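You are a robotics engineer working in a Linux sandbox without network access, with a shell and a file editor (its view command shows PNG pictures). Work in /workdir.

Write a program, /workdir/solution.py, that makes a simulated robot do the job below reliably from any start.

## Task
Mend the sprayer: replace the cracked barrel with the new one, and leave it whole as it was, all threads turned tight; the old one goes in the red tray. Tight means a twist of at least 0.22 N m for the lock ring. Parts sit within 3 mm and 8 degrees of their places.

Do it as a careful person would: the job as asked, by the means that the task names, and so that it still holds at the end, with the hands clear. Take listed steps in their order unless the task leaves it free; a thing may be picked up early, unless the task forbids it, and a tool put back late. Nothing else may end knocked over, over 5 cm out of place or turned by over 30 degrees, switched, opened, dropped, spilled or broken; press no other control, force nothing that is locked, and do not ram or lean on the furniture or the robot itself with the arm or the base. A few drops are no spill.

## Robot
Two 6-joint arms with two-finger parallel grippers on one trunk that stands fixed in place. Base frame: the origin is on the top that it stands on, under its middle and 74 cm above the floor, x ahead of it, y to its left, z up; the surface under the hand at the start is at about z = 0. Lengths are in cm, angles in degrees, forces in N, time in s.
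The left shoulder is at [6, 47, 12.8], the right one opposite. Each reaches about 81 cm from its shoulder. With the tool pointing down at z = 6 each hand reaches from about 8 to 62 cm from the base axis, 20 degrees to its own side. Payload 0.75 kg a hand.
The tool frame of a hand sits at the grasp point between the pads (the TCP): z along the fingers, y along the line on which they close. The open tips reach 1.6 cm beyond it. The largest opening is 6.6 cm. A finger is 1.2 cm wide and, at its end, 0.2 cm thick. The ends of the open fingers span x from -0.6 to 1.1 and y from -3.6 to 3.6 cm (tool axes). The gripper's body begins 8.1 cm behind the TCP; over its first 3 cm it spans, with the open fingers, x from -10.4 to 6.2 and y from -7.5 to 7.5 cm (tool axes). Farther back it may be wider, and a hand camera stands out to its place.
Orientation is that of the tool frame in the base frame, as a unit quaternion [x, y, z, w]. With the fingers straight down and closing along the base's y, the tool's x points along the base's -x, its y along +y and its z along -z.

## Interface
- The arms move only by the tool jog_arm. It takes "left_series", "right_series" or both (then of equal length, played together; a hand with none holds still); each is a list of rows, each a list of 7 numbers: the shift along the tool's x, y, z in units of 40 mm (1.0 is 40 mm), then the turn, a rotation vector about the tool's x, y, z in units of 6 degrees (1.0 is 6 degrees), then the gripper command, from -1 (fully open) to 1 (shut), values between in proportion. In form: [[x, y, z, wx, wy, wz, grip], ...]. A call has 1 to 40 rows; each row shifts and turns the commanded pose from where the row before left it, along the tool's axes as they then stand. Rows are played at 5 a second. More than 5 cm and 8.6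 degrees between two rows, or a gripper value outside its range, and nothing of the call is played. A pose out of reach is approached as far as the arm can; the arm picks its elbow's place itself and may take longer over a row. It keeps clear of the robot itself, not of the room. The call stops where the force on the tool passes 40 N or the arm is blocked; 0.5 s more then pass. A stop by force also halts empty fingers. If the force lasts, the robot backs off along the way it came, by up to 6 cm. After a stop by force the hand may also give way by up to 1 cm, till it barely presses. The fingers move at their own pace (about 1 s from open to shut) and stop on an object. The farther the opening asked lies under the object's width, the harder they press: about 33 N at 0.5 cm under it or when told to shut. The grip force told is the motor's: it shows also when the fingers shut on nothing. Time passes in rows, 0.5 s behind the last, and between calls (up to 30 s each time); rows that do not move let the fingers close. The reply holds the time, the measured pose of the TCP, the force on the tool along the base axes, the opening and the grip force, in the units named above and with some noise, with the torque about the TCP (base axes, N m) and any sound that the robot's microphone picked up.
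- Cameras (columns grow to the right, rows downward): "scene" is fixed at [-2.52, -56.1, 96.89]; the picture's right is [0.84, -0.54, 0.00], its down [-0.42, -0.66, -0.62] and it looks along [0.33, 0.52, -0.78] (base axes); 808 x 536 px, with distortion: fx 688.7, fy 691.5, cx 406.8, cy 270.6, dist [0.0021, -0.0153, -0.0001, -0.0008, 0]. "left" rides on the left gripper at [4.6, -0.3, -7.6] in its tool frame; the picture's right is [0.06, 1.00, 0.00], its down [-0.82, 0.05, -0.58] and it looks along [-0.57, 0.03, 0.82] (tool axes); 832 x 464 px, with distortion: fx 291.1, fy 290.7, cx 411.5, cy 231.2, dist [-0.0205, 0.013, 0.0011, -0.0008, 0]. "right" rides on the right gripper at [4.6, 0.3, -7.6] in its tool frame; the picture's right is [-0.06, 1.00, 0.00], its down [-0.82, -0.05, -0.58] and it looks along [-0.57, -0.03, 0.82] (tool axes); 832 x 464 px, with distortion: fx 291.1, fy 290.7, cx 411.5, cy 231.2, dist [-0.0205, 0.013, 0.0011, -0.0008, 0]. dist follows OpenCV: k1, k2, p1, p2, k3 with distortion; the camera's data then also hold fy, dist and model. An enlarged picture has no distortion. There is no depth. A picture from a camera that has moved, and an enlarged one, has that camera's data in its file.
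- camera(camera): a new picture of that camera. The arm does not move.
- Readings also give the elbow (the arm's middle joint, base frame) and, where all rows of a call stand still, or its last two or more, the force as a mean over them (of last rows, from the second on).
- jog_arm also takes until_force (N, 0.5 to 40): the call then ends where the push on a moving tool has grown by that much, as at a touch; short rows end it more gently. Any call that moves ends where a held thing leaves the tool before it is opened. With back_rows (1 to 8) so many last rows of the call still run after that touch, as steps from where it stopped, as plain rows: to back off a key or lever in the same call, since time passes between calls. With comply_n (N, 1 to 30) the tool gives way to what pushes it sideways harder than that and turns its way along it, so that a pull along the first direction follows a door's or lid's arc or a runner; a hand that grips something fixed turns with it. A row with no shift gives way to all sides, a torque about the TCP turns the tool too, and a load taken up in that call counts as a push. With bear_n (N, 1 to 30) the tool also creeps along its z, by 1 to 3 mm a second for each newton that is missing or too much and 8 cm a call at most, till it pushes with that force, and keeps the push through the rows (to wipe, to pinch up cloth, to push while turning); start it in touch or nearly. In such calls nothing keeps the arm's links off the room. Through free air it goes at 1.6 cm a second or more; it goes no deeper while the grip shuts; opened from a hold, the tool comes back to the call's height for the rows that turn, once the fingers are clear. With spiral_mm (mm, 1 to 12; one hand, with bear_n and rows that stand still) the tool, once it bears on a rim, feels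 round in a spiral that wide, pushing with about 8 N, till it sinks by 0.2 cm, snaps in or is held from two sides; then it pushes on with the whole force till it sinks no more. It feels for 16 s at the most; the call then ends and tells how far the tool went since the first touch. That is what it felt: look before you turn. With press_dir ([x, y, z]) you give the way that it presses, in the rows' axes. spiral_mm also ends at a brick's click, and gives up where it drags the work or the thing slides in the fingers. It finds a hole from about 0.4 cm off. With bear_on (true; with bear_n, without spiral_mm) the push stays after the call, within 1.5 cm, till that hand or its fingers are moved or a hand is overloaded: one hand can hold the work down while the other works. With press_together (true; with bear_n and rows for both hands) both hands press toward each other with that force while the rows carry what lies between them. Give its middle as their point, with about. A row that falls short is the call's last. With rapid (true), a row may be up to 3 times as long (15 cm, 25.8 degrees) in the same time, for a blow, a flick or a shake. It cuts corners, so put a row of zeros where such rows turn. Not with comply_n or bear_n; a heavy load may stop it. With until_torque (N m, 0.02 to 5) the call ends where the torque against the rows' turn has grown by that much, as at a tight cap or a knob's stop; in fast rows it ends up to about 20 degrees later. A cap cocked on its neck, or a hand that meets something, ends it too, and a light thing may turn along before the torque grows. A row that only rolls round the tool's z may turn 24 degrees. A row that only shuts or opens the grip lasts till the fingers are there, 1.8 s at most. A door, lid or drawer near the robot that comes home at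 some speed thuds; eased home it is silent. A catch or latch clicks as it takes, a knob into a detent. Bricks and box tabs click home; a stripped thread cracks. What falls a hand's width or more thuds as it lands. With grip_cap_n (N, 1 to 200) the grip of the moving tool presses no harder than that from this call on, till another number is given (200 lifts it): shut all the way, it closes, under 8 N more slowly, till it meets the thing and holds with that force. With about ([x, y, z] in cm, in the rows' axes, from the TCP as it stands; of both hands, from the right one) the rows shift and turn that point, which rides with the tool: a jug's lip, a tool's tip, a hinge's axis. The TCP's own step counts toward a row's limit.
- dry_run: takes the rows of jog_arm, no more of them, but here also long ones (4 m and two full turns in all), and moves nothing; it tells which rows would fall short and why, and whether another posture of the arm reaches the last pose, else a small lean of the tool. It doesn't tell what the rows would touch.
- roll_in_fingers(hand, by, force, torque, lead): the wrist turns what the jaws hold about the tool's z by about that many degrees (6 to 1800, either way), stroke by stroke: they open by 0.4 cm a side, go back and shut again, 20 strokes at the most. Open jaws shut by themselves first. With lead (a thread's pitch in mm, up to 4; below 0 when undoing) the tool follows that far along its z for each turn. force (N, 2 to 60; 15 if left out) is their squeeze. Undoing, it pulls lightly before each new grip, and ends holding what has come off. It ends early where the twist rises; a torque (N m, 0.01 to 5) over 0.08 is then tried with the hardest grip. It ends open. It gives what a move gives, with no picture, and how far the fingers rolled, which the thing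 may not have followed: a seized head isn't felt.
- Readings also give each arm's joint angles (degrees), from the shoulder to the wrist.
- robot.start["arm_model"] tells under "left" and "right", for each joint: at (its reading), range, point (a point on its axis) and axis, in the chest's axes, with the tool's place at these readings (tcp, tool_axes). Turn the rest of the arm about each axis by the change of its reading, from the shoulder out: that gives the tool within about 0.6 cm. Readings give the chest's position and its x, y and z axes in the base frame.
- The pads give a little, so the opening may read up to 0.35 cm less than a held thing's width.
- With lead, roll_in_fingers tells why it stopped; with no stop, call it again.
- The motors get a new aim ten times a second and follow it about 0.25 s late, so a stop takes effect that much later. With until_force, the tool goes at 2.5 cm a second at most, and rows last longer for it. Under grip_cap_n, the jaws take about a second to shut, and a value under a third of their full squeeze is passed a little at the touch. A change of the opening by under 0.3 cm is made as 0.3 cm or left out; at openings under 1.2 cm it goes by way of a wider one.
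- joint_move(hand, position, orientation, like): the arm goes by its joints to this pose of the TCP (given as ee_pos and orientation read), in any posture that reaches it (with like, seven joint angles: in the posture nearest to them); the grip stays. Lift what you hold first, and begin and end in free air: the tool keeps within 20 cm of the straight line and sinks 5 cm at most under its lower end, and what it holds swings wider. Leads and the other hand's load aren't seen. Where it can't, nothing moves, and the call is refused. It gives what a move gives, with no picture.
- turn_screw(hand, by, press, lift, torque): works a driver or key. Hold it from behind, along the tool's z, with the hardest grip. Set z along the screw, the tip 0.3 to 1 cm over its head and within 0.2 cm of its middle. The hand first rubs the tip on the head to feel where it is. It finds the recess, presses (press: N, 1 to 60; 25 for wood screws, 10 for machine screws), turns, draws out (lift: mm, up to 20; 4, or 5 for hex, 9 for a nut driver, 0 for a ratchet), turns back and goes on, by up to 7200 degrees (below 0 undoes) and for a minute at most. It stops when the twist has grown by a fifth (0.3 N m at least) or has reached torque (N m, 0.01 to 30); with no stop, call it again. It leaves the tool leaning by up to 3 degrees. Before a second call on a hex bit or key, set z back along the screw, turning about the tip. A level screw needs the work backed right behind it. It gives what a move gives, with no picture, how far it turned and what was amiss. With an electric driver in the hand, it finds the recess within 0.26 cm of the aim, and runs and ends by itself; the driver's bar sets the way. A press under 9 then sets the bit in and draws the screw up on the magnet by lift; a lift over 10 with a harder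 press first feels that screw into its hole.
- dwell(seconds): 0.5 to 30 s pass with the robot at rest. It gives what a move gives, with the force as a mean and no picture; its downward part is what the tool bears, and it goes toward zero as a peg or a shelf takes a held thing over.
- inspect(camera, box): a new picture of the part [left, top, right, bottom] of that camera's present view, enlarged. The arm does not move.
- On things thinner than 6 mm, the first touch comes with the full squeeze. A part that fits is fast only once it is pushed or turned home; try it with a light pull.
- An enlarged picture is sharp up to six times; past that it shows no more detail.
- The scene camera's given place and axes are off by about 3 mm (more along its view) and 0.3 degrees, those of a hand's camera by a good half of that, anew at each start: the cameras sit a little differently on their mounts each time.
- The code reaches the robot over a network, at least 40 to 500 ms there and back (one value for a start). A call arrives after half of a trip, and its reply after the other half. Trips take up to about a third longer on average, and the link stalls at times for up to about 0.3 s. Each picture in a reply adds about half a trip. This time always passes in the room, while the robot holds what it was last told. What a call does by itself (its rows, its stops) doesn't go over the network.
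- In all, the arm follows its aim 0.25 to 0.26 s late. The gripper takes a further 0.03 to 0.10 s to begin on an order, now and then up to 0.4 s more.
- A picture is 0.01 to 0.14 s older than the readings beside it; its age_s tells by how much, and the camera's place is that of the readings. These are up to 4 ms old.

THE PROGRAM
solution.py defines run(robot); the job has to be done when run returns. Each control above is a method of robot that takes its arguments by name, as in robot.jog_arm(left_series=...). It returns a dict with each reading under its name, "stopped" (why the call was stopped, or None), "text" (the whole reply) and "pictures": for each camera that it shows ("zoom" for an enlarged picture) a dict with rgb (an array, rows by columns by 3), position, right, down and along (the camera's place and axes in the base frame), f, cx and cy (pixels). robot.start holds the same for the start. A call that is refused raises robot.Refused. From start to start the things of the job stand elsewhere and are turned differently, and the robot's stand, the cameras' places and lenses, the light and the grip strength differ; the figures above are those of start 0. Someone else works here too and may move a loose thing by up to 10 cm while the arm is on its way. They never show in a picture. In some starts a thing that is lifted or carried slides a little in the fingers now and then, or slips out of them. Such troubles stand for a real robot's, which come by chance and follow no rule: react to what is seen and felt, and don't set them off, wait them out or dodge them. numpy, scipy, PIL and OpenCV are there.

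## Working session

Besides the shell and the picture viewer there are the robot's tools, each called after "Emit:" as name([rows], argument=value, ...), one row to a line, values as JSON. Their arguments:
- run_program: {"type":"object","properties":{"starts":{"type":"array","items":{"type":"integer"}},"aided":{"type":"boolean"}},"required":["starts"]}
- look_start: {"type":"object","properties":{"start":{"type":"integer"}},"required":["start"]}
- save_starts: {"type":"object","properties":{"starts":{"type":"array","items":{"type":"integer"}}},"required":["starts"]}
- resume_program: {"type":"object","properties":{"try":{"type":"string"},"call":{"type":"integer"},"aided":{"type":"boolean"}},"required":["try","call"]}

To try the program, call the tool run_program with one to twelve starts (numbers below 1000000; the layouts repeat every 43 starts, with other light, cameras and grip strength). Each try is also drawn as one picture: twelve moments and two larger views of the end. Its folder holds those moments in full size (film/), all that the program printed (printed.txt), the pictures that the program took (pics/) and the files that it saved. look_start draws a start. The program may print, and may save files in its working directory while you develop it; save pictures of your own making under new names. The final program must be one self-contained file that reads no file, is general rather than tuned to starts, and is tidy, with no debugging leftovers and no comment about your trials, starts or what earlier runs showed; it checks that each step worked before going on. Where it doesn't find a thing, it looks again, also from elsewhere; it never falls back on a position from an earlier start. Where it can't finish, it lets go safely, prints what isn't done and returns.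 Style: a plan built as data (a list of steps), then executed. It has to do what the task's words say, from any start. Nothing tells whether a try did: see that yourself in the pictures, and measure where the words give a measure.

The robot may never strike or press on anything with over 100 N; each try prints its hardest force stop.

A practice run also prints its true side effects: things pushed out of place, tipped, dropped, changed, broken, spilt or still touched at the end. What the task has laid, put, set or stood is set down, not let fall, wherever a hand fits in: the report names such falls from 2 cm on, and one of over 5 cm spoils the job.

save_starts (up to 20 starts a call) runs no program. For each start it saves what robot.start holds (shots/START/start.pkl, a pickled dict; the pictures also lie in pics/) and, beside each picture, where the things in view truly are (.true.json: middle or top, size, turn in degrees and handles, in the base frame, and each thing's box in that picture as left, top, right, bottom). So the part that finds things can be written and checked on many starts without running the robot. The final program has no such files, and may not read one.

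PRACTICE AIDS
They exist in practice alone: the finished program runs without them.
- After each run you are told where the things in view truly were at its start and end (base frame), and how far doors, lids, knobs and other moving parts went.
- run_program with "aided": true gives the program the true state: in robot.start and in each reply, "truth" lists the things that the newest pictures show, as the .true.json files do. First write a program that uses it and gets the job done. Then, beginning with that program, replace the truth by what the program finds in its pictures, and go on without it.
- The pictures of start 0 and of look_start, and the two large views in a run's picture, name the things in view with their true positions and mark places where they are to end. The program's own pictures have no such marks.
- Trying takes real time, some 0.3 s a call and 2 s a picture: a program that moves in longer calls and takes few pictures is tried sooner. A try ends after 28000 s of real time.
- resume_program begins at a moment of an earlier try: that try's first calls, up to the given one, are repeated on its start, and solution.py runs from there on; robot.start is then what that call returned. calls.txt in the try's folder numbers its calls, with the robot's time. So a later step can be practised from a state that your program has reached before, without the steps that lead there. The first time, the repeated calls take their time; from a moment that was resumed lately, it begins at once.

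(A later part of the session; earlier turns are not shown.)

```bash
cd /workdir; cat src/j_sprayer.py src/k_job.py
```

```text
# ---------------------------------------------------------------- holding the sprayer

HANDLE_GRASPS = [Pose(HANDLE_BAR, pointing(180 + aside, pitch)).backed(0.2)
                 for aside in range(-75, 76, 15) for pitch in (15, 25, 35, 45)]
# What the right hand has to keep out of: the sprayer but for its bar, and the left hand turning over it.
ROUND_THE_HANDLE = BODY + HANDLE[:2] + lathe("black", (15, 3.5), (22.5, 7.0), (22.5, 11.0), (45, 11.0))


def on_table(pose):
    return standing(*pose.p[:2], pose.yaw)


class Holding(Handling):
    """The right hand slides the sprayer to where the left can work on it from above, and steadies it."""

    first_place = steadying = None  # where the sprayer stood, and the right hand's pose as it steadies it

    def survey(self):
        for arm in self.arms:
            self.go_home(arm)
        self.overlook(SPRAYER, TRAY, NEW_BARREL)
        for arm in (self.right, self.left):
            self.find(SPRAYER, [arm])
        self.find(TRAY, [self.left])
        self.find(NEW_BARREL)
        self.overlook()

    def room_for_sprayer(self, spots, but=()):
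        return np.minimum(self.bench.free_within[cells(spots)] + 0.5,
                          self.bench.distances(spots + UP, [SPRAYER, *but])) - SPRAYER.radius

    def scraping(self, targets):
        """By how much the sprayer would come too near something on its straight way to each target."""
        start = self.sprayer.p * (1, 1, 0)
        way = start + np.linspace(0, 1, 16)[:, None, None] * (targets - start)
        room = self.room_for_sprayer(way, [NEW_BARREL] * (self.work_place is None))
        wanted = np.minimum(2.0, room[0] + 0.2 * np.linalg.norm(way - start, axis=2))
        return (wanted - room).max(axis=0).clip(0)

    def rate_handle_grasps(self, target, but=()):
        arm, rows = self.right, []
        for grasp in HANDLE_GRASPS:
            rows.append([(self.sprayer @ grasp).backed(7)]
                        + [self.sprayer.toward(target, share) @ grasp for share in np.linspace(0, 1, 5)])
        ratings = self.rate(arm, rows, [SPRAYER, *but], HANDLE_OPENING)
        for k in np.flatnonzero(np.isfinite(ratings)):
            balls = arm.balls(postures_for(arm.side, rows[k])[-1], HANDLE_OPENING)[0]
            gaps = distance_to(ROUND_THE_HANDLE, target, balls[:, :3]) - balls[:, 3]
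            room = min(gaps[:10].min() + 1.5, gaps[10:].min())
            ratings[k] += (min(room, ROOMY) - ROOMY if room > 1 else -np.inf) - abs(HANDLE_GRASPS[k].axis[1])
        return ratings

    def choose_work_place(self):
        """The first choice is made before the new barrel is moved out of the way, and so ignores it."""
        spots = np.vstack([self.sprayer.p * (1, 1, 0), GRID[::2, ::2].reshape(-1, 3)])
        reach = self.left.reach_to(spots)
        headroom = np.minimum(self.bench.distances(spots + 27 * UP, [SPRAYER]), self.bench.room_at(spots + 27 * UP))
        spots = spots[(reach > 28) & (reach < 45.5) & (headroom > 13)]
        costs = (0.1 * np.linalg.norm(spots - self.sprayer.p, axis=1) + 2 * self.scraping(spots)
                 + 0.4 * (self.left.reach_to(spots) - 41).clip(0))
        cases = [(cost + abs(turned) / 30, *spot[:2], self.sprayer.yaw + turned)
                 for cost, spot in zip(costs, spots) for turned in (0, -35, 35, -70, 70)]
        ways = []
        for cost, *place in sorted(cases)[:300]:
            if best_way(ways)[0] > ROOMY - 1 - cost:
                break
            ratings = self.rate_handle_grasps(standing(*place), [NEW_BARREL] * (self.work_place is None))
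            ways.append((ratings.max() - cost, standing(*place)))
        if not np.isfinite(best_way(ways)[0]):
            raise Trouble("there is no place where both hands reach the sprayer")
        self.work_place = best_way(ways)[1]

    def grip_handle(self):
        self.right.shut(200)
        if not self.right.grips(HANDLE_WIDTH):
            raise Trouble("the fingers didn't close on the sprayer's handle")
        self.right.load, self.steadying = SPRAYER, self.right.pose

    def slide(self, target):
        arm, start = self.right, on_table(self.sprayer)
        grasp = start.inverse() @ arm.pose
        legs = int(np.divide(start.gap(target), (5, 15)).max()) + 1
        for share in np.arange(1, legs + 1) / legs:
            arm.move(start.toward(target, share) @ grasp)
            self.bench.places[SPRAYER], self.steadying = on_table(arm.pose @ grasp.inverse()), arm.pose
            if not arm.grips(HANDLE_WIDTH):
                raise Trouble("the sprayer's handle has slipped")

    def sight_sprayer(self, radius):
        view = self.sight(self.left, SPRAYER, radius)
        if not view:
            raise Trouble("the left hand's camera doesn't find the sprayer")
        return view

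    def stand_afresh(self):
        """Let the sprayer come to rest on its foot under the left hand's camera, and grip it as it stands."""
        self.right.open(HANDLE_OPENING)
        self.sight_sprayer(3.0)
        self.grip_handle()

    def take_handle(self, target):
        """Grip the handle in the way that best suits a slide to `target`."""
        arm, planned, ratings = self.right, self.sprayer, self.rate_handle_grasps(target)
        if not np.isfinite(ratings.max()):
            raise Trouble("the right hand doesn't get to the sprayer's handle")
        grasp = HANDLE_GRASPS[ratings.argmax()]
        arm.opening = HANDLE_OPENING
        self.travel(arm, (planned @ grasp).backed(7))
        if not self.sight(arm, SPRAYER, 3.0) or not self.sprayer.is_near(planned, 3.0, 15):
            raise Trouble("the sprayer isn't where it was")
        self.first_place = self.first_place or on_table(self.sprayer)
        arm.move((self.sprayer @ grasp).backed(2.5))
        arm.settle(self.sprayer @ grasp, 0.2)
        self.grip_handle()

    def hold_sprayer(self):
        if self.right.load is SPRAYER:
            return
        self.go_home(self.left)
        self.overlook()
        self.choose_work_place()
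        self.take_handle(self.work_place)
        self.slide(self.work_place)
        self.go_to_look(self.left, SPRAYER, self.sprayer(SPRAYER.middle))
        self.stand_afresh()
        if self.left.reach_to(self.sprayer.p) > 47:
            self.let_go_of_sprayer()
            raise Trouble("the sprayer didn't come along")

    def put_sprayer_back(self):
        """Slide it to where it stood, or as far as that way is still free."""
        self.go_home(self.left)
        self.overlook(TRAY)
        way = [on_table(self.sprayer).toward(self.first_place, share) for share in np.linspace(0, 1, 20)]
        room = self.bench.distances(np.array([place.p for place in way]) + UP, [SPRAYER])
        blocked = np.flatnonzero(room < min(room[0], SPRAYER.radius) - 1)
        target = way[max(blocked[0] - 4, 0) if len(blocked) else -1]
        if not self.sprayer.is_near(target, 2.0, 8):
            if self.right.load is not SPRAYER:
                self.take_handle(target)
            self.slide(target)
        self.let_go_of_sprayer()
        self.find(SPRAYER, [self.right])
        if not self.sprayer.is_near(target, 3.0, 18):
            raise Trouble("the sprayer isn't back in its place")


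# ---------------------------------------------------------------- the job

WIND, STROKE = 150, 280  # how far the wrist is wound back for a stroke of the ring, and the stroke
COCKED_BEFORE = 420  # a ring that binds before it has turned so far is cocked on its thread
TIGHT_TWIST, BINDING_TWIST = 0.33, 0.18  # N m, over the wrist's own friction
OVERHEAD = 29.0  # a height at which the fingers clear whatever may stand in the sprayer
ATTEMPTS = 5


class Job(Holding):
    """Taking the pump apart and putting it together, with the left hand from above.
    Each step begins with no part in hand, and may be begun again after a mishap."""

    wound = THREAD_TURN  # how far the lock ring is on its thread

    def seat_of(self, part):
        return part.seat + (part is RING) * THREAD_PITCH * np.clip(THREAD_TURN - self.wound, 0, THREAD_TURN) / 360

    def in_line(self, height, wind=0):
        """A part's pose on the sprayer's axis: always turned the same way to it, unless the wrist is to be wound."""
        heading = bearing(self.work_place.p - self.left.shoulder) + wind
        return (self.sprayer @ Pose(height * UP)).turned(heading - (self.sprayer if wind else self.work_place).yaw)

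    def load_height(self):
        return (self.sprayer.inverse() @ self.left.load_pose).p[2]

    def come_over(self, pose):
        """Bring the left hand over the sprayer and see that it stands square on its foot."""
        self.travel(self.left, pose)
        view = self.sight_sprayer(2.0)
        if self.sprayer.tilt > 1.5 or self.sprayer.p[2] > 0.35:
            self.stand_afresh()
            view = self.sight_sprayer(1.5)
        return view

    def grip_in_sprayer(self, part, wind=0):
        """Bring the open fingers down round a part that is in the sprayer, and shut them."""
        def goal():
            return self.in_line(self.bench.fitted[part], wind) @ grasp

        self.hold_sprayer()
        arm, top = self.left, max(height + each.height for each, height in self.bench.fitted.items())
        grasp = part.grasp().shifted(-part.grasp().p * (1, 1, 0) * (part is RING))
        over = top + 2.4 - goal().p[2]
        arm.opening = OPEN
        self.come_over(goal().raised(over + 1.5))
        arm.move(goal().raised(over))
        self.sight_sprayer(0.8)
        arm.move(goal().raised(1.0))
        arm.settle(goal(), 0.2)
        self.close_on(arm, part, grasp)

    def leave_in_sprayer(self, part, height):
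        self.left.load, self.bench.fitted[part] = None, height
        self.left.open()
        self.left.move(self.left.pose.raised(min(5, OVERHEAD - self.left.pose.p[2])))

    def eases_to(self, height, slack):
        """Creep along the sprayer's axis till the load's foot is within `slack` of a height. Where it binds,
        turn it a little at a time: a barrel's facets pass the neck only at every 30 degrees."""
        arm, sense = self.left, np.sign(height - self.load_height())
        way, step = sense * self.sprayer.axis, -np.copysign(4.0, arm.posture[5])
        for _ in range(5):
            arm.creep(way, abs(height - self.load_height()) + slack, 4.0)
            if sense * (height - self.load_height()) < slack:
                return True
            if not any(arm.bear(4.0, 1.4, way, step) > 0.45 for _ in range(9)):
                break
        return False

    def lift_out(self, part):
        self.left.load = part
        self.bench.fitted.pop(part, None)
        if self.load_height() < part.mouth and not self.eases_to(part.mouth + 0.1, 0.1):
            self.leave_in_sprayer(part, self.load_height())
            raise Trouble(f"the {part.name} sticks in the sprayer")
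        self.left.move(self.left.pose.raised(max(part.mouth + 2.5 - self.load_height(), 0)))

    def spot_in_sprayer(self, view, part):
        """Note at what height a view shows a part in the sprayer: in its seat, caught above it, or not there."""
        self.bench.fitted.pop(part, None)
        fits, seat = [], self.seat_of(part)
        for height in np.arange(seat, part.mouth + 0.5, 0.8):
            guess = self.sprayer @ Pose(height * UP)
            fit = fit_outline(view, part.shape, guess, guess(part.middle), (0.2, 0.3, 3, 0.1), 0.6, self.bench.placed())
            middle = self.sprayer.inverse()(fit.pose(part.middle)) - part.middle
            if fit.quality > 0.7 and length(middle[:2]) < 0.8:
                seated = abs(middle[2] - seat) < 0.3 + 0.035 * part.height and fit.pose.tilt < 6
                fits.append((fit.quality + 0.1 * seated, seat if seated else middle[2]))
        if fits:
            self.bench.fitted[part] = max(fits)[1]

    def look_for(self, part):
        """Find a part that has got away: it has fallen into the sprayer, or else onto the table."""
        if part not in self.bench.fitted and part not in self.bench.places:
            self.hold_sprayer()
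            self.spot_in_sprayer(self.come_over(self.in_line(part.mouth + 2) @ part.grasp()), part)
            if part not in self.bench.fitted:
                self.find(part)

    def draw_out(self, part):
        self.grip_in_sprayer(part)
        self.lift_out(part)

    def remove(self, part):
        self.look_for(part)
        if part in self.bench.fitted:
            self.draw_out(part)
            self.park(self.left)

    def turn_ring(self, angle, rate, **options):
        """Returns whether a stop on torque came."""
        start = self.left.posture[5]
        try:
            return self.left.roll(angle, rate, **options)
        finally:
            self.wound += self.left.posture[5] - start
            self.bench.fitted[RING] = self.seat_of(RING)

    def wind_back(self, sense):
        self.left.roll(-sense * WIND - self.left.posture[5])

    def ring_comes_off(self):
        """Lift the gripped ring a little and see whether it comes by itself. If not, let it down again."""
        arm, start = self.left, self.left.pose
        arm.load, height = RING, self.bench.fitted.pop(RING)
        arm.move(start.raised(1.8).turned(STROKE - 2 * WIND), CREEP)
        self.check_hold(arm, self.sight_sprayer(1.5), free=False)
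        if self.load_height() > height + 0.6:
            return True
        arm.move(Pose(start.p, arm.pose.R), CREEP)
        return False

    def unscrew(self):
        self.look_for(RING)
        while RING in self.bench.fitted:
            if self.wound < -3 * STROKE:
                self.wound = 0
                raise Trouble("the lock ring doesn't come off")
            self.grip_in_sprayer(RING, -WIND)
            self.turn_ring(-30, 3.0)
            self.turn_ring(30 - STROKE, 14.0)
            if self.wound < -60 and self.ring_comes_off():
                self.lift_out(RING)
                return self.park(self.left)
            self.leave_in_sprayer(RING, self.seat_of(RING))
            self.wind_back(-1)

    def place_in_tray(self, arm, part, hold):
        """Where in the tray an arm can best stand a part: (rating, pose)."""
        cases = list(itertools.product((0, -1.5, 1.5), (0, -3.5, 3.5), range(0, 360, 30)))
        return self.ways_down(arm, part, hold, [self.bench.places[TRAY] @ standing(*case, TRAY_FLOOR) for case in cases],
                              [0.2 * length(case[:2]) for case in cases], into=TRAY)

    def put_in_tray(self, arm):
        for _ in range(3):
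            tray = self.bench.places[TRAY]
            rating, place = self.place_in_tray(arm, arm.load, arm.hold)
            if not np.isfinite(rating):
                break
            self.travel(arm, (place @ arm.hold.inverse()).raised(6))
            view = self.sight(arm, TRAY, 3.0)
            if not view:
                self.find(TRAY, [arm])
            elif length((self.bench.places[TRAY].p - tray.p)[:2]) < 2:
                self.check_hold(arm, view)
                return self.set_down(arm, place.shifted((self.bench.places[TRAY].p - tray.p) * (1, 1, 0)))
        raise Trouble(f"the {arm.side} hand doesn't get to the tray")

    def is_in_tray(self, part):
        self.find(TRAY)
        self.find(part)
        middle = self.bench.places[TRAY].inverse()(self.bench.places[part](part.middle))
        return (np.abs(middle) < (3.8, 6.3, 6.8)).all()

    def keep_in_tray(self, part):
        for _ in range(3):
            if self.is_in_tray(part):
                return
            self.put_in_tray(self.take_for(part, self.place_in_tray))
        raise Trouble(f"the {part.name} doesn't stay in the tray")

    def discard(self, part):
        self.look_for(part)
        if part in self.bench.fitted:
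            self.draw_out(part)
            self.put_in_tray(self.left)
        self.keep_in_tray(part)

    def insert(self, part):
        """Line the load up with the sprayer's axis and lower it till it bears on its seat.
        Where it lands higher, try again a little aside."""
        def goal(height):
            return self.in_line(height).shifted(aside) @ arm.hold.inverse()

        arm, seat = self.left, self.seat_of(part)
        for count in range(5):
            aside = spin(137 * count) @ (0.06 * count, 0, 0)
            self.check_hold(arm, self.come_over(goal(part.mouth + 2.5)))
            arm.settle(goal(part.mouth + 1.8), 0.3)
            self.check_hold(arm, self.sight_sprayer(0.6))
            arm.settle(goal(part.mouth + 0.9), 0.13)
            if self.eases_to(seat, 0.55):
                return self.leave_in_sprayer(part, seat)
            self.lift_out(part)
        raise Trouble(f"the {part.name} doesn't go in")

    def take_from_table(self, part):
        self.bring(part)
        self.hold_sprayer()
        rating, *way = best_way(self.grasps(self.left, part, [0]))
        if not np.isfinite(rating):
            self.let_go_of_sprayer()
            raise Trouble(f"the right hand is in the way of the {part.name}")
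        self.pick_up(self.left, part, *way)

    def install(self, part):
        self.look_for(part)
        if part not in self.bench.fitted:
            self.take_from_table(part)
        elif self.bench.fitted[part] != self.seat_of(part):
            self.draw_out(part)
        else:
            return
        self.insert(part)
        self.spot_in_sprayer(self.sight_sprayer(0.8), part)
        if self.bench.fitted.get(part) != self.seat_of(part):
            raise Trouble(f"the {part.name} isn't in its seat")

    def resists(self, twist):
        """Turn the ring on by single degrees to see whether its twist rises so far."""
        for _ in range(35):
            self.turn_ring(1.0, 1.0)
            if self.left.twist > twist:
                return True
        return False

    def tightening_stroke(self, frictions):
        """Turn the ring on, pressing it onto its thread at first, later slowly. Returns whether it has come to a stop."""
        arm = self.left
        while arm.posture[5] < STROKE - WIND - 10:
            early, left = self.wound < COCKED_BEFORE, STROKE - WIND - arm.posture[5]
            if early:
                stopped = self.turn_ring(min(left, 70), 10.0, until_torque=0.14, bear_n=3.0)
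            else:
                stopped = self.turn_ring(min(left, 45), 3.0, until_torque=0.12)
            friction = np.median(frictions) if frictions else 0.1
            if not stopped and arm.twist < friction + 0.15:
                frictions.append(arm.twist)
            elif self.resists(friction + (BINDING_TWIST if early else TIGHT_TWIST)):
                return True
        return False

    def tighten(self):
        self.install(RING)
        self.wound, frictions = max(self.wound, 0), []
        while self.wound < THREAD_TURN + 2 * STROKE:
            self.grip_in_sprayer(RING, WIND)
            stopped = self.tightening_stroke(frictions)
            self.leave_in_sprayer(RING, self.seat_of(RING))
            if stopped and self.wound > COCKED_BEFORE:
                return
            if stopped:
                break
            self.wind_back(1)
        self.wound = min(self.wound, THREAD_TURN)
        self.unscrew()
        raise Trouble("the lock ring didn't run true on its thread")

    def stand_clear(self):
        for arm in self.arms:
            self.go_home(arm)

    def recover(self):
        """After a mishap: the sprayer is let down, a part that is still in hand is set down, and empty fingers draw back."""
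        if self.right.load is SPRAYER and self.right.pose.gap(self.steadying)[0] > 2:
            self.right.move(self.steadying)
        for arm in self.arms:
            over_sprayer = arm is self.left and self.work_place and length((arm.pose.p - self.sprayer.p)[:2]) < 5
            if arm.holds_part:
                if over_sprayer:
                    self.lift_out(arm.load)
                arm.move(arm.pose.raised(max(3 - arm.load_pose.p[2], 0)))
                self.overlook()
                self.park(arm, haste=0.1)
            elif arm.load is not SPRAYER or not arm.grips(HANDLE_WIDTH):
                arm.load = None
                arm.open()
                if over_sprayer or arm.pose.p[2] < 21:
                    arm.move(arm.pose.backed(OVERHEAD - arm.pose.p[2] if over_sprayer else 5))
        if self.right.load is not SPRAYER:
            self.find(SPRAYER)

    def give_up(self):
        for step in (self.recover, self.let_go_of_sprayer, self.stand_clear):
            try:
                step()
            except Trouble as trouble:
                print("while letting go:", trouble)


PLAN = [
    ("look over the table", Job.survey),
    ("choose a place to work", Job.choose_work_place),
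    ("bring the new barrel within reach", Job.bring, NEW_BARREL),
    ("slide the sprayer there and steady it", Job.hold_sprayer),
    ("take off the dosing cup", Job.remove, CUP),
    ("take out the plunger", Job.remove, PLUNGER),
    ("unscrew the lock ring", Job.unscrew),
    ("put the cracked barrel in the red tray", Job.discard, OLD_BARREL),
    ("put in the new barrel", Job.install, NEW_BARREL),
    ("put on the lock ring", Job.install, RING),
    ("turn the lock ring tight", Job.tighten),
    ("put in the plunger", Job.install, PLUNGER),
    ("put on the dosing cup", Job.install, CUP),
    ("slide the sprayer back", Job.put_sprayer_back),
    ("see that the cracked barrel is still in the tray", Job.keep_in_tray, OLD_BARREL),
    ("take the hands clear", Job.stand_clear),
]


def carry_out(job, steps):
    for index, (name, action, *arguments) in enumerate(steps):
        for attempt in range(ATTEMPTS):
            try:
                if attempt:
                    job.recover()
                action(job, *arguments)
                break
            except Trouble as trouble:
                print(f"{name}: {trouble}")
        else:
            job.give_up()
            print("not done:", "; ".join(step[0] for step in steps[index:]))
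            return
        print("done:", name)


def run(robot):
    carry_out(Job(robot), PLAN)
```

```bash
cd /workdir; cat src/e_kin.py src/g_arm.py; cat dev/fits.py dev/tail.py dev/build.py
```

```text
# ---------------------------------------------------------------- the robot's build

SHOULDERS = {"left": vec(6, 47, 12.8), "right": vec(6, -47, 12.8)}
MIRRORS = {"left": vec(-1, 1, 1, -1, 1, -1), "right": np.ones(6)}
UPPER_ARM, FOREARM, HAND, ELBOW_BEND = 30.59, 30.0, 19.98, 11.25
JOINT_LOW, JOINT_HIGH = vec(-120, -95, 26, -165, 14, -168), vec(120, 64, 165, 165, 120, 168)
JOINT_STEPS = vec(2.5, 2.5, 3, 6, 6, 10)
OPEN = 6.6
CAMERA_PLACE = vec(4.6, 0, -7.6)

# Balls (x, y, z, radius) that cover the gripper, in its tool frame; a finger's y counts from its pad.
FINGER_BALLS = np.array([(0.1, 0.2, 1.1, 0.6), (0, 0.4, -0.2, 0.85), (0, 0.8, -1.8, 1.15),
                         (0, 1.3, -3.7, 1.6), (0, 2.0, -6.2, 2.2)])
PALM_BALLS = np.array([(4.4, 0, -8.8, 1.9), (-8.0, 0, -10.4, 3.0), (-4.5, 0, -11.5, 2.4), (0, 0, -14.0, 3.6),
                       (0, 0, -18.0, 3.6)] + [(0, y, -10.4, 3.2) for y in (-4.8, 0, 4.8)])
# What a finger and its mount hide from the hand's camera.
FINGER_HULLS = [np.array([(0.7, 0, 1.6), (-0.6, 0, 1.6), (0.7, 0.2, 1.6), (1.45, 3.0, -3.6),
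                          (-2.0, 0.5, -6.5), (-2.0, 3.0, -6.5)]),
                np.array([(1.85, 1.8, -3.8), (1.85, 6.5, -3.8), (-2.0, 1.8, -6.5), (-2.0, 7.0, -6.5)])]
# The edge of a finger as that camera sees it.
FINGER_EDGE = np.array([(1.18, 2.06, -1.0), (0.88, 0.05, 1.6), (-0.1, 0, 1.6), (-0.62, 0, -1.5)])
# The camera post between the arms, and the arms' feet.
TRUNK = [Cone((0, 0, 0), (0, 0, 9.5), 5.3, 4.2, "black"), Cone((0, 0, 8), (-16.5, 0, 56.5), 3.0, 3.0, "black"),
         Cone((-15.5, 0, 56), (-12.5, 0, 73), 4.0, 8.0, "black")]
for _foot in SHOULDERS.values():
    TRUNK += [Cone(_foot * (1, 1, 0), _foot * (1, 1, 0.7), 11.5, 5.0, "black"),
              Block(_foot * (1, 1, 0) - (21, 5.5, 0), _foot * (1, 1, 0) + (0, 5.5, 4.5), "black")]


def mount_error(view, opening):
    """How far a hand's camera sits off its given place, by where the dark fingers show in its view
    (taken in the tool's axes). None if they don't stand out."""
    along = np.tile(np.diff(FINGER_EDGE, axis=0), (8, 1))
    points = np.tile(FINGER_EDGE[:-1], (8, 1)) + np.linspace(0.12, 0.88, 8).repeat(3)[:, None] * along + (0, opening / 2, 0)
    points, along = np.vstack([points, points * (1, -1, 1)]), np.vstack([along, along * (-1, 1, -1)])
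    normals = unit(view.project(points + 0.01 * along) - view.project(points))[:, ::-1] * (-1, 1)
    error = np.zeros(3)
    for step, count, gap in ((0.15, 6, 3.0), (0.05, 3, 1.5), (0.015, 3, 1.0)):
        trials = error + step * np.array(list(itertools.product(range(-count, count + 1), repeat=3)))
        pixels = view.project(points - trials[:, None])
        steps = (view.sample(pixels + gap * normals) - view.sample(pixels - gap * normals))[..., 0]
        scores = np.sqrt(steps.clip(0)).mean(axis=1)
        error = trials[scores.argmax()]
    return error if scores.max() > 0.33 else None


def about(axis, angles):
    """Rotations about y (axis 1) or z (axis 2), one for each angle."""
    i, j = (axis + 1) % 3, (axis + 2) % 3
    R = np.tile(np.eye(3), (len(angles), 1, 1))
    R[:, i, i] = R[:, j, j] = np.cos(np.radians(angles))
    R[:, j, i] = np.sin(np.radians(angles))
    R[:, i, j] = -R[:, j, i]
    return R


def links(side, postures):
    """Top of the upper arm, elbow, wrist, TCP and tool axes for rows of six joint angles."""
    q = np.atleast_2d(postures).T
    swung = about(2, q[0])
    top = SHOULDERS[side] + UPPER_ARM * (swung @ about(1, q[1]))[:, :, 2]
    elbow = SHOULDERS[side] + UPPER_ARM * (swung @ about(1, q[1] + ELBOW_BEND))[:, :, 2]
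    forearm = swung @ about(1, q[1] + q[2])
    wrist = elbow + FOREARM * forearm[:, :, 2]
    axes = forearm @ about(2, q[3]) @ about(1, q[4]) @ about(2, q[5])
    return top, elbow, wrist, wrist + HAND * axes[:, :, 2], axes


def tool_at(side, posture):
    tcp, axes = links(side, posture)[3:]
    return Pose(tcp[0], axes[0])


def posture_for(side, tool):
    """Joint angles that reach a pose, or None. The wrist is always bent the same way,
    so that it never has to pass its dead point."""
    wrist = tool.p - HAND * tool.axis - SHOULDERS[side]
    cosine = (wrist @ wrist - UPPER_ARM ** 2 - FOREARM ** 2) / (2 * UPPER_ARM * FOREARM)
    if abs(cosine) > 1:
        return None
    bend = np.arccos(cosine)
    lean = (np.arctan2(length(wrist[:2]), wrist[2])
            - np.arctan2(FOREARM * np.sin(bend), UPPER_ARM + FOREARM * np.cos(bend)))
    arm = vec(bearing(wrist), np.degrees(lean) - ELBOW_BEND, np.degrees(bend) + ELBOW_BEND)
    M = (spin(arm[0]) @ turn([0, arm[1] + arm[2], 0])).T @ tool.R
    hand = vec(bearing(M[:, 2]), np.degrees(np.arccos(np.clip(M[2, 2], -1, 1))), bearing(M[2] * (-1, 1, 0)))
    posture = np.r_[arm, hand]
    return posture if (posture > JOINT_LOW).all() and (posture < JOINT_HIGH).all() else None


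def postures_for(side, tools):
    """The postures through a row of poses, or None if the arm can't go smoothly through them all."""
    postures = []
    for tool in tools:
        posture = posture_for(side, tool)
        if posture is None or postures and np.abs(posture - postures[-1]).max() > 50:
            return None
        postures.append(posture)
    return np.array(postures)


def strain(postures):
    """How near a row of postures comes to the joints' limits, and how twisted it is."""
    margins = np.minimum(postures - JOINT_LOW, JOINT_HIGH - postures)
    return float(((15 - margins).clip(0).sum(axis=1) / 10 + np.abs(postures[:, 3:6:2]).sum(axis=1) / 300).max())


def lifted(side, posture, height, drawn_in):
    """A posture with the hand at least so high, and drawn toward the shoulder as far as that takes."""
    tool = tool_at(side, posture)
    inward = unit((SHOULDERS[side] - tool.p) * (1, 1, 0))
    for distance in range(drawn_in, 32, 2):
        found = posture_for(side, tool.raised(max(0, height - tool.p[2])).shifted(distance * inward))
        if found is not None:
            return found
    return posture


def along_corners(corners):
    """Postures on the straight lines from each corner to the next, about 2 cm of the tool's way apart."""
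    return np.vstack([np.linspace(a, b, int(np.abs((b - a) / JOINT_STEPS).max()) + 2) for a, b in zip(corners, corners[1:])])


def arm_balls(side, postures, opening, load=()):
    """Balls that cover the arm in each posture: the fingers first, then the load, then the rest."""
    top, elbow, wrist, tcp, axes = links(side, postures)
    finger = FINGER_BALLS + (0, opening / 2, 0, 0)
    local = np.vstack([finger, finger * (1, -1, 1, 1), np.reshape(load, (-1, 4)), PALM_BALLS])
    hand = tcp[:, None] + local[:, :3] @ axes.transpose(0, 2, 1)
    shares = np.linspace(0, 1, 7)[None, :, None]
    forearm = wrist[:, None] + shares * (elbow - wrist)[:, None]
    upper = top[:, None] + shares * (SHOULDERS[side] - top)[:, None]
    centres = np.concatenate([hand, forearm, upper], axis=1)
    radii = np.r_[local[:, 3], 3.6, 4.4, 4.4, 3.8, 3.8, 4.4, 5.4, 4.6, [3.6] * 6]
    return np.concatenate([centres, np.broadcast_to(radii[:, None], centres.shape[:2] + (1,))], axis=2)


# ---------------------------------------------------------------- moving an arm

JOINT_DOUBT = vec(0.6, 0.6, 0.8, 1.5, 1.5, 3.5)  # how far a joint may be off its reading
JOINT_PLAY = vec(0.12, 0.48, 0.4, 0.1, 0.16, 0.12)  # how far it trails its command
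FAST, BRISK, SLOW, CREEP = 4.0, 2.5, 1.2, 0.4  # cm a row


class Trouble(Exception):
    """Something didn't go as meant."""


class Arm:
    """One arm. Its joints are truly off their readings by `errors`, which it learns from what its
    camera sees; all poses given to it and by it are true ones. `slack` is where each joint stands
    in its play, and `hold` the pose of `load` in the tool's axes."""

    def __init__(self, robot, side, readings):
        self.robot, self.side, self.readings = robot, side, readings
        self.shoulder = SHOULDERS[side]
        self.errors, self.doubt = np.zeros(6), np.diag(JOINT_DOUBT ** 2)
        self.slack = np.zeros(6)
        self.opening = OPEN
        self.load, self.hold = None, None
        self.mount_error = None
        self.camera_view(robot.start["pictures"][side])

    def read(self, name):
        return self.readings[f"{self.side}_{name}"]

    @property
    def posture(self):
        return np.delete(self.read("joint angles"), 2) * MIRRORS[self.side] + self.errors

    @property
    def pose_as_read(self):
        return Pose(self.read("ee_pos"), Rotation.from_quat(self.read("orientation")).as_matrix())

    @property
    def pose(self):
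        error = tool_at(self.side, self.posture - self.errors).inverse() @ tool_at(self.side, self.posture)
        return self.pose_as_read @ error

    @property
    def load_pose(self):
        return self.pose @ self.hold

    @property
    def holds_part(self):
        return isinstance(self.load, Part) and self.read("grip_width") > 0.5

    @property
    def twist(self):
        """The torque that the hand feels against a positive roll."""
        return -float(np.dot(self.read("moment"), self.pose.axis))

    def reach_to(self, points):
        return np.linalg.norm((points - self.shoulder)[..., :2], axis=-1)

    def balls(self, postures, opening=None):
        load = []
        if isinstance(self.load, Part):
            load = np.c_[self.hold(self.load.balls[:, :3]), self.load.balls[:, 3]]
        opening = self.read("grip_width") if opening is None else opening
        return arm_balls(self.side, postures, opening, load)

    def camera_view(self, picture):
        """A picture of this hand's camera, taken just now, with the camera in its true place."""
        view = View(picture, self.pose_as_read.inverse())
        if self.mount_error is None and self.load is None:
            self.mount_error = mount_error(view, self.read("grip_width"))
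        view.pose = self.pose @ view.pose.shifted(0 if self.mount_error is None else self.mount_error)
        return view

    def learn(self, seen, true, doubts):
        """Correct the joint errors by a pose that was seen and is known within `doubts`.
        Returns the change that this makes to everything that the hand's camera saw."""
        def offset(a, b):
            return np.r_[b.p - a.p, turn_of(b.R @ a.R.T)]

        before, posture = self.pose, self.posture
        relative = tool_at(self.side, posture).inverse() @ seen
        slope = np.array([offset(seen, tool_at(self.side, posture + e) @ relative) for e in np.eye(6)]).T
        doubt = self.doubt + np.diag((0.15 * JOINT_DOUBT) ** 2)
        gain = doubt @ slope.T @ np.linalg.inv(slope @ doubt @ slope.T + np.diag(np.square(doubts)))
        self.errors = self.errors + gain @ offset(seen, true)
        self.doubt = doubt - gain @ slope @ doubt
        return self.pose @ before.inverse()

    def jog(self, steps, **options):
        """Play steps (shift and turn, in the tool's axes). Returns whether a torque stop that was asked for came."""
        grip = 1 - 2 * self.opening / OPEN
        rows = [[*map(float, np.divide(step, (4, 4, 4, 6, 6, 6))), grip] for step in steps]
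        for first in range(0, len(rows), 40):
            before = self.posture
            try:
                reply = self.robot.jog_arm(**{f"{self.side}_series": rows[first:first + 40]}, **options)
            except self.robot.Refused as refusal:
                raise Trouble(f"a move of the {self.side} arm was refused: {refusal}")
            self.readings.update(reply)
            moved, stopped = self.posture - before, reply["stopped"]
            self.slack = np.where(np.abs(moved) > 0.15, np.sign(moved) * JOINT_PLAY, self.slack)
            if stopped and "until_torque" in options and "torque" in stopped:
                return True
            if stopped:
                raise Trouble(f"the {self.side} arm was stopped: {stopped}")
            if "out of reach" in reply["text"]:
                break
        return False

    def glide(self, path, pace):
        """Go through a row of poses, the first being where the hand is, easing in and out."""
        efforts = np.cumsum([0] + [max(shift / pace, angle / 7.5, 1e-4) for shift, angle in map(Pose.gap, path, path[1:])])
        count = int(efforts[-1] + 2.6) if efforts[-1] > 0.5 else 1
        speeds = np.minimum(1, 0.4 * np.minimum(np.arange(count) + 1, count - np.arange(count)))
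        marks = np.interp(efforts[-1] * np.cumsum(speeds) / speeds.sum(), efforts, np.arange(len(path)))
        poses = path[:1] + [path[int(mark)].toward(path[int(np.ceil(mark))], mark % 1) for mark in marks]
        steps = [a.inverse() @ b for a, b in zip(poses, poses[1:])]
        self.jog([np.r_[step.p, turn_of(step.R)] for step in steps])

    def pass_through(self, postures, pace):
        self.glide([tool_at(self.side, posture - self.errors) for posture in postures], pace)

    def follow(self, corners, pace):
        """Go by straight lines between postures."""
        self.pass_through(along_corners(corners), pace)
        self.slack = np.sign(corners[-1] - corners[-2]) * JOINT_PLAY

    def move(self, goal, pace=SLOW):
        """Go straight to a pose nearby. Joints that turn back first take up their play."""
        start, end = (posture_for(self.side, pose) for pose in (self.pose, goal))
        if start is None or end is None:
            return self.glide([self.pose, goal], pace)
        change = end - start
        take_up = (np.abs(change) > 0.3 * JOINT_PLAY) * (np.sign(change) * JOINT_PLAY - self.slack)
        self.slack = (self.slack + change + take_up).clip(-JOINT_PLAY, JOINT_PLAY)
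        self.pass_through([start, start + take_up, end + take_up], pace)

    def settle(self, goal, within):
        """Go to a pose, and go on correcting till the soft joints have got the load's foot, or the fingers, there."""
        tip = self.hold.p if self.holds_part else np.zeros(3)
        for _ in range(4):
            if length((goal(tip) - self.pose(tip)) * (1, 1, 0.6)) < within and self.pose.gap(goal)[1] < 0.4 + 4 * within:
                return
            self.move(goal)

    def roll(self, angle, rate=20.0, **options):
        count = max(1, int(np.ceil(abs(angle) / rate)))
        return self.jog([(0, 0, 0, 0, 0, angle / count)] * count, **options)

    def bear(self, force, seconds, way, roll=0.0):
        """Creep one way for so long, pushing no harder than `force`. Returns how far the hand went."""
        start, steps = self.pose, np.zeros((int(5 * seconds), 6))
        steps[:2, 5] = roll / 2
        self.jog(steps, bear_n=force, press_dir=(way @ start.R).tolist())
        return float((self.pose.p - start.p) @ way)

    def creep(self, way, depth, force):
        """Go one way till something holds the hand back, by about `depth` at the most."""
        self.move(self.pose.shifted(0.35 * way))
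        while depth > 0:
            seconds = np.clip(1.0 + depth / (0.4 * force), 1.2, 4.0)
            gone = self.bear(force, seconds, way)
            depth -= gone
            if gone < 0.08 * force * seconds:
                return

    def open(self, opening=OPEN):
        self.opening = opening
        self.jog([np.zeros(6)])

    def shut(self, force):
        self.opening = 0.0
        self.jog([np.zeros(6)] * 2, grip_cap_n=force)

    def grips(self, width):
        return abs(self.read("grip_width") - width) < 0.3
"""fits.py RUN [call numbers...] [-full] -> tmp/a.png overlays of the fits"""
from load import *
RESUME=None;UPTO=None
exec(open('/workdir/dev/tail.py').read()); fit_outline=_fo; Bench.hunt=_hunt
def rundir(n):
    n=str(n).split('.'); return glob.glob('/workdir/runs/%03d_start%s'%(int(n[0]),n[1] if n[1:] else '*'))[0]
def calls(n): return {c[0]:c for c in pickle.load(open(rundir(n)+'/calls.pkl','rb'))}
def fits(n): return _loads(open(rundir(n)+'/fits.pkl','rb').read())
def picture(C,k):
    p=dict(list(C[k][3]['pictures'].values())[0]); p['rgb']=cv2.imdecode(p['rgb'],1); return p
def view_of(C,f):
    v=View(picture(C,f['n'])); v.pose=f['cam']; b=cv2.imdecode(f['blocked'],0).astype(np.float32); b[b==255]=1e3; v.blocked_at=b; return v
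if __name__=='__main__':
    n=sys.argv[1]; ks=[int(a) for a in sys.argv[2:] if a[0]!='-']; C=calls(n); ims=[];labels=[]
    full='-full' in sys.argv; W=660 if full or '-big' in sys.argv else 400
    for f in fits(n):
        if ks and f['n'] not in ks: continue
        ims.append(draw(view_of(C,f),[(f['shape'],f['fit'].pose)],crop=not full,size=W,others=f['others'])); labels.append('%d q%.2f s%.2f'%(f['n'],f['fit'].quality,f['fit'].share))
    sheet(ims,'/workdir/tmp/a.png',min(len(ims),3 if W>400 else 5),W,labels); print(len(ims))


# ======================= development harness (never part of the final program) =======================
import io as _io, pickle as _pk, time as _tm, glob as _gl, traceback as _tb, sys as _sys
np.set_printoptions(precision=2, suppress=True, linewidth=200)
_G = globals()
_THINGS = {t.name: t for t in (SPRAYER, TRAY, OLD_BARREL, NEW_BARREL, RING, PLUNGER, CUP)}
_TN = {SPRAYER: 'hand sprayer', TRAY: 'red tray', OLD_BARREL: 'cracked barrel', NEW_BARREL: 'barrel', RING: 'lock ring', PLUNGER: 'pump plunger', CUP: 'dosing cup'}
class _S: robot = None; job = None; depth = 0; fits = []; pic = -1; truth = {}; t0 = _tm.time()
class _Rec:
    def __init__(s, robot, n0=0):
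        s.r = robot; s.start = robot.start; s.Refused = robot.Refused; s.n = n0; s.log = []; s.time = robot.start.get('time', 0)
    def __getattr__(s, name):
        f = getattr(s.r, name)
        def g(**kw):
            s.n += 1
            try: r = f(**kw)
            except s.Refused as e:
                s.log.append((s.n, name, kw, str(e))); _p('REFUSED', name, e); raise
            s.time = r.get('time', s.time)
            c = {k: v for k, v in r.items() if k != 'pictures'}
            c['pictures'] = {k: {**p, 'rgb': cv2.imencode('.png', np.asarray(p['rgb']), [cv2.IMWRITE_PNG_COMPRESSION, 1])[1]} for k, p in (r.get('pictures') or {}).items()}
            if c['pictures']:
                _S.pic = s.n; _S.truth = {t['name']: t for t in r.get('truth') or []}
            s.log.append((s.n, name, kw, c))
            extra = [l for l in r['text'].split('\n') if l and not l.startswith(('left_', 'right_', 'chest', 'time')) and 'joints allow' not in l and not l.startswith('stops so far')]
            if extra and name not in ('camera', 'inspect'): _p('  NOTE', name, extra)
            return r
        return g
_TR = []
def _p(*a): _TR.append(' '.join(map(str, ('%3d %6.1f %s' % (_S.robot.n, _S.robot.time, ' ' * _S.depth), *a))))
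_print = print
def _print2(*a):
    _p('PRINT', *a)
    if not str(a[0]).startswith('done'): _print(*a)
def _f(x):
    if isinstance(x, Pose): return '<%s y%.0f t%.1f>' % (x.p, x.yaw, x.tilt)
    if isinstance(x, Thing): return x.name
    if isinstance(x, Arm): return x.side[0].upper()
    if isinstance(x, Fit): return 'q%.2f s%.2f %s' % (x.quality, x.share, _f(x.pose))
    if isinstance(x, View): return 'view'
    if isinstance(x, float): return '%.2f' % x
    if isinstance(x, (list, tuple)): return '[' + ' '.join(map(_f, x)) + ']'
    return str(x)
def _trace(cls, name, after=None, enter=True):
    if not hasattr(cls, name): return
    f = getattr(cls, name)
    def g(self, *a, **k):
        if enter: _p(name, *map(_f, ((self,) if isinstance(self, Arm) else ()) + a))
        _S.depth += 1; n = _S.robot.n
        try: r = f(self, *a, **k)
        except Trouble as e:
            if not hasattr(e, 'told'): _p('TROUBLE', e); e.told = 1
            raise
        finally: _S.depth -= 1
        if after: after(self, r, _S.robot.n - n, *a, **k)
        return r
    setattr(cls, name, g)
def _state(arm): return '%s w%.2f F%s tw%.2f q6 %.1f' % (arm.pose.p, arm.read('grip_width'), np.array(arm.read('contact_force')), arm.twist, arm.posture[5])
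def _tr(thing):
    t = _S.truth.get(_TN[thing])
    return 'TRUE %s y%.0f t%d' % (t['centre'], t['yaw'], t.get('tilt', 0)) if t else ''
def _mid(thing, pose): return pose(vec(.12, 0, 7.9) if thing is SPRAYER else thing.middle)
_fo = fit_outline
def fit_outline(view, shape, guess, pivot, freedom, radius, others=()):
    r = _fo(view, shape, guess, pivot, freedom, radius, others)
    if not _S.__dict__.get('hunting'): _keep(view, shape, guess, r, others, (pivot, freedom, radius))
    return r
def _keep(view, shape, guess, r, others, args):
    _S.fits.append(dict(n=_S.pic, cam=view.pose, blocked=cv2.imencode('.png', view.blocked_at.clip(0, 255).astype(np.uint8))[1], shape=shape, guess=guess, fit=r, others=others, args=args))
_hunt = Bench.hunt
def _hunt2(self, view, thing):
    _S.hunting = True; t = _tm.time()
    try: r = _hunt(self, view, thing)
    finally: _S.hunting = False
    _p('hunt', thing.name, _f(r), '%.1fs' % (_tm.time() - t)); _keep(view, self.shape(thing), r.pose, r, self.placed(thing), None); return r
Bench.hunt = _hunt2
for _n in 'find pick_up set_down park bring slide grip_in_sprayer lift_out ring_comes_off eases_to take_handle insert recover look_for stand_afresh put_in_tray give_up let_go_of_sprayer'.split(): _trace(Job, _n)
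_trace(Job, 'cross', lambda s, r, n, arm, goal: _p('travel', _f(arm), _f(goal), 'off', arm.pose.p - goal.p, '%.1f' % arm.pose.gap(goal)[1], 'q', arm.posture.round()), False)
_trace(Job, 'locate', lambda s, r, n, view, thing, radius: _p('locate', thing.name, 'q%.2f s%.2f' % (r.quality, r.share), _mid(thing, r.pose), 'y%.1f t%.1f' % (r.pose.yaw, r.pose.tilt), _tr(thing)), False)
def _hold(s, r, n, arm, view, **k):
    F = [f['fit'] for f in _S.fits if f['n'] == _S.pic and f['shape'] is arm.load.shape]; b = max(F, key=lambda f: f.support + 3 * (f is F[0]))
    _p('hold', 'q%.2f s%.2f /%d' % (b.quality, b.share, len(F)), 'foot', arm.hold.p, 'axis', arm.hold.axis * 57.3, 'mid', _mid(arm.load, arm.load_pose), _tr(arm.load), 'h %.2f' % (s.sprayer.inverse() @ arm.load_pose).p[2])
_trace(Job, 'check_hold', _hold, False)
_trace(Job, 'spot_in_sprayer', lambda s, r, n, view, part: _p('spot', part.name, s.bench.fitted.get(part), ' '.join('q%.2f h%.2f t%.0f;' % (f['fit'].quality, s.sprayer.inverse()(f['fit'].pose(part.middle))[2] - part.middle[2], f['fit'].pose.tilt) for f in _S.fits if f['n'] == _S.pic and f['shape'] is part.shape), _tr(part)), False)
_trace(Job, 'is_in_tray', lambda s, r, n, part: _p('in tray', r, s.bench.places[TRAY].inverse()(s.bench.places[part](part.middle))), False)
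_trace(Job, 'tightening_stroke', lambda s, r, n, fr: _p('stroke', r, 'wound %.0f' % s.wound, np.array(fr)), False)
_trace(Job, 'choose_work_place', lambda s, r, n: _p('work place', _f(s.work_place), 'back', s.bench.back), False)
_trace(Arm, 'learn', lambda s, r, n, *a: _p('errors', _f(s), s.errors), False)
_trace(Arm, 'settle', lambda s, r, n, goal, *a, **k: _p('settle', _f(s), n, 'calls off', s.pose.p - goal.p, '%.1f' % s.pose.gap(goal)[1]), False)
for _n in ('shut', 'open', 'roll', 'bear'): _trace(Arm, _n, (lambda _n: lambda s, r, n, *a, **k: _p(_n, _f(s), _f([x for x in a if not isinstance(x, np.ndarray)]), _f(r), _state(s)))(_n), False)
class _P(_pk.Pickler):
    def persistent_id(s, o):
        if isinstance(o, Thing): return ('thing', o.name)
        if isinstance(o, _Rec): return ('robot', '')
        if isinstance(o, type) and _G.get(o.__name__) is o and o.__module__ == __name__: return ('class', o.__name__)
    def reducer_override(s, o):
        if type(o).__module__ == __name__ and not isinstance(o, type) and hasattr(o, '__dict__'): return (object.__new__, (type(o),), {k: v for k, v in o.__dict__.items() if k not in ('room',)})
        return NotImplemented
class _U(_pk.Unpickler):
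    def persistent_load(s, i): return _THINGS[i[1]] if i[0] == 'thing' else _S.robot if i[0] == 'robot' else _G[i[1]]
def _dumps(o): b = _io.BytesIO(); _P(b).dump(o); return b.getvalue()
def _loads(b): return _U(_io.BytesIO(b)).load()
def run(robot):
    points = {}; _G['print'] = _print2
    if RESUME:
        n, blob = _pk.load(open(RESUME[0] + '/points.pkl', 'rb'))[RESUME[1]]
        _S.robot = _Rec(robot, n); job = _loads(blob); job.bench.redraw()
    else:
        _S.robot = _Rec(robot); job = Job(_S.robot); job.left.readings.pop('pictures', 0); _p('mounts', job.left.mount_error, job.right.mount_error)
    first = RESUME[1] if RESUME else 0
    def marked(k, action):
        def g(job, *a):
            job.left.readings.pop('pictures', 0)
            if k not in points: points[k] = (_S.robot.n, _dumps(job))
            _p('=== STEP', k, PLAN[k][0], 'real %.0f s' % (_tm.time() - _S.t0))
            return getattr(job, action.__name__)(*a) if action.__name__ != 'g' else action(job, *a)
        return g
    try:
        carry_out(job, [(st[0], marked(k, st[1]), *st[2:]) for k, st in enumerate(PLAN)][first:UPTO])
        if 'experiment' in _G: experiment(job)
    except Exception: print(_tb.format_exc())
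    finally:
        _p('END real %.0f s cpu %.0f s' % (_tm.time() - _S.t0, _tm.process_time()))
        open('trace.txt', 'w').write('\n'.join(_TR) + '\n'); _pk.dump(points, open('points.pkl', 'wb')); _pk.dump(_S.robot.log, open('calls.pkl', 'wb')); open('fits.pkl', 'wb').write(_dumps(_S.fits))
"""build.py final | build.py [resume=RUN,STEP] [upto=N] [exp=FILE]"""
import sys,glob,pickle
src=''.join(open(f).read() for f in sorted(glob.glob('/workdir/src/*.py')))
o=dict(a.split('=') for a in sys.argv[1:] if '=' in a)
if 'final' not in sys.argv:
    res=None
    if 'resume' in o:
        r,k=o['resume'].split(','); r=r.split('.'); res=(glob.glob('/workdir/runs/%03d_start%s'%(int(r[0]),r[1] if r[1:] else '*'))[0],int(k))
    src+=f"\nRESUME={res}\nUPTO={o.get('upto')}\n"+open('/workdir/dev/tail.py').read()+(open(o['exp']).read() if 'exp' in o else '')
    if res:
        d=res[0]; print('resume',d.split('/')[-1],'call',pickle.load(open(d+'/points.pkl','rb'))[res[1]][0])
compile(src,'solution.py','exec'); open('/workdir/solution.py','w').write(src); print(src.count('\n'),'lines')
```

```bash
cd /workdir/dev; python3 fits.py 23.16 131 187 190 205 209 -big; cp ../tmp/a.png ../tmp/f16.png; python3 fits.py 23.53 128 176 204 206 208 -big; cp ../tmp/a.png ../tmp/f53.png; grep -n "lock ring\|STEP 9\|STEP 6" ../runs/023_start16/trace.txt | head -60
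```

```text
8
6
109: 82  156.4  === STEP 6 unscrew the lock ring real 237 s
110: 82  156.4  look_for lock ring
111: 82  156.4  grip_in_sprayer lock ring -150
121: 94  184.1  grip_in_sprayer lock ring -150
131:108  207.2  grip_in_sprayer lock ring -150
142:119  224.2  lift_out lock ring
153:131  248.8    locate lock ring q0.70 s1.00 [32.74 52.98 -0.66] y0.2 t0.6 TRUE [31.3, 53.0, 1.3] y-99 t0
154:131  248.8  PRINT done: unscrew the lock ring
215:185  353.9  === STEP 9 put on the lock ring real 532 s
216:185  353.9  look_for lock ring
217:185  353.9  bring lock ring
218:185  353.9  pick_up L lock ring <[32.74 52.98 -1.96] y0 t0.0> <[0.15 0.   2.05] y180 t180.0>
220:187  358.8   locate lock ring q0.66 s1.00 [32.88 52.99 -0.73] y0.2 t0.7 TRUE [31.3, 53.0, 1.3] y-99 t0
222:190  362.0    hunt lock ring q0.48 s1.00 <[32.89 52.98 -0.29] y0 t0.2> 0.4s
223:190  362.0   locate lock ring q0.53 s1.00 [33.   52.93 -0.63] y0.2 t1.1 TRUE [31.3, 53.0, 1.3] y-99 t0
226:192  365.2  PRINT put on the lock ring: the left arm was stopped: stopped in row 3 (left hand): the force on the tool passed its limit at 62 N (the readings are from after the stop); the commanded pose is now the measured one
229:194  368.1  === STEP 9 put on the lock ring real 555 s
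230:194  368.1  look_for lock ring
231:194  368.1  bring lock ring
232:194  368.1  pick_up L lock ring <[33.   52.93 -1.93] y0 t0.0> <[0.15 0.   2.05] y180 t180.0>
234:196  369.1   locate lock ring q0.66 s1.00 [32.85 52.99 -0.65] y0.2 t0.6 TRUE [31.3, 53.0, 1.3] y-99 t0
236:199  372.6    hunt lock ring q0.59 s1.00 <[32.91 52.96 -1.24] y0 t0.7> 0.4s
237:199  372.6   locate lock ring q0.59 s1.00 [32.93 52.93 -0.66] y0.1 t0.9 TRUE [31.3, 53.0, 1.3] y-99 t0
240:201  375.7  PRINT put on the lock ring: the left arm was stopped: stopped in row 3 (left hand): the force on the tool passed its limit at 60 N (the readings are from after the stop); the commanded pose is now the measured one
243:203  378.7  === STEP 9 put on the lock ring real 573 s
244:203  378.7  look_for lock ring
245:203  378.7  bring lock ring
246:203  378.7  pick_up L lock ring <[32.93 52.93 -1.96] y0 t0.0> <[0.15 0.   2.05] y180 t180.0>
248:205  379.6    hunt lock ring q0.95 s0.40 <[49.22 38.71  2.78] y-116 t94.4> 0.6s
249:205  379.6   locate lock ring q0.95 s0.40 [49.79 39.87  2.68] y-116.3 t94.4 TRUE [31.3, 53.0, 1.3] y-99 t0
250:205  379.6   TROUBLE the lock ring isn't where it was
251:205  379.6  PRINT put on the lock ring: the lock ring isn't where it was
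254:207  383.5  === STEP 9 put on the lock ring real 582 s
255:207  383.5  look_for lock ring
256:207  383.5  bring lock ring
257:207  383.5   pick_up L lock ring <[49.22 38.71  2.78] y-116 t94.4> <[-0.57 -0.    0.42] y180 t55.0>
259:209  388.0     hunt lock ring q0.93 s0.47 <[31.6  52.38  1.91] y180 t177.7> 0.4s
260:209  388.0    locate lock ring q0.93 s0.47 [31.56 52.41  0.61] y179.8 t177.7 TRUE [31.3, 53.0, 1.3] y-99 t0
261:209  388.0    TROUBLE the lock ring isn't where it was
262:209  388.0  PRINT put on the lock ring: the lock ring isn't where it was
265:211  391.7  === STEP 9 put on the lock ring real 595 s
266:211  391.7  look_for lock ring
267:211  391.7  bring lock ring
268:211  391.7   pick_up L lock ring <[31.56 52.41  1.91] y180 t180.0> <[-0.58  0.    0.43] y0 t35.0>
270:213  397.5    locate lock ring q0.85 s1.00 [31.79 52.86  0.5 ] y179.7 t177.9 TRUE [31.3, 53.0, 1.3] y-99 t0
272:216  400.9    locate lock ring q0.77 s1.00 [31.86 52.87  0.54] y179.7 t180.0 TRUE [31.3, 53.0, 1.3] y-99 t0
283:229  427.4     locate lock ring q0.80 s1.00 [46.03 34.84  2.68] y90.0 t90.6 TRUE [45.7, 36.1, 2.8] y-180 t90
284:229  427.4   pick_up L lock ring <[46.03 36.14  2.7 ] y90 t90.6> <[-0.57 -0.    0.42] y180 t55.0>
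286:231  433.9     hunt lock ring q0.83 s1.00 <[46.16 34.5   2.64] y-89 t91.3> 0.5s
287:231  433.9    locate lock ring q0.83 s1.00 [46.13 35.8   2.61] y-88.7 t91.3 TRUE [45.7, 36.1, 2.8] y-180 t90
288:231  433.9    TROUBLE the lock ring isn't where it was
289:231  433.9  PRINT put on the lock ring: the lock ring isn't where it was
297:237  449.9  PRINT not done: put on the lock ring; turn the lock ring tight; put in the plunger; put on the dosing cup; slide the sprayer back; see that the cracked barrel is still in the tray; take the hands clear
```

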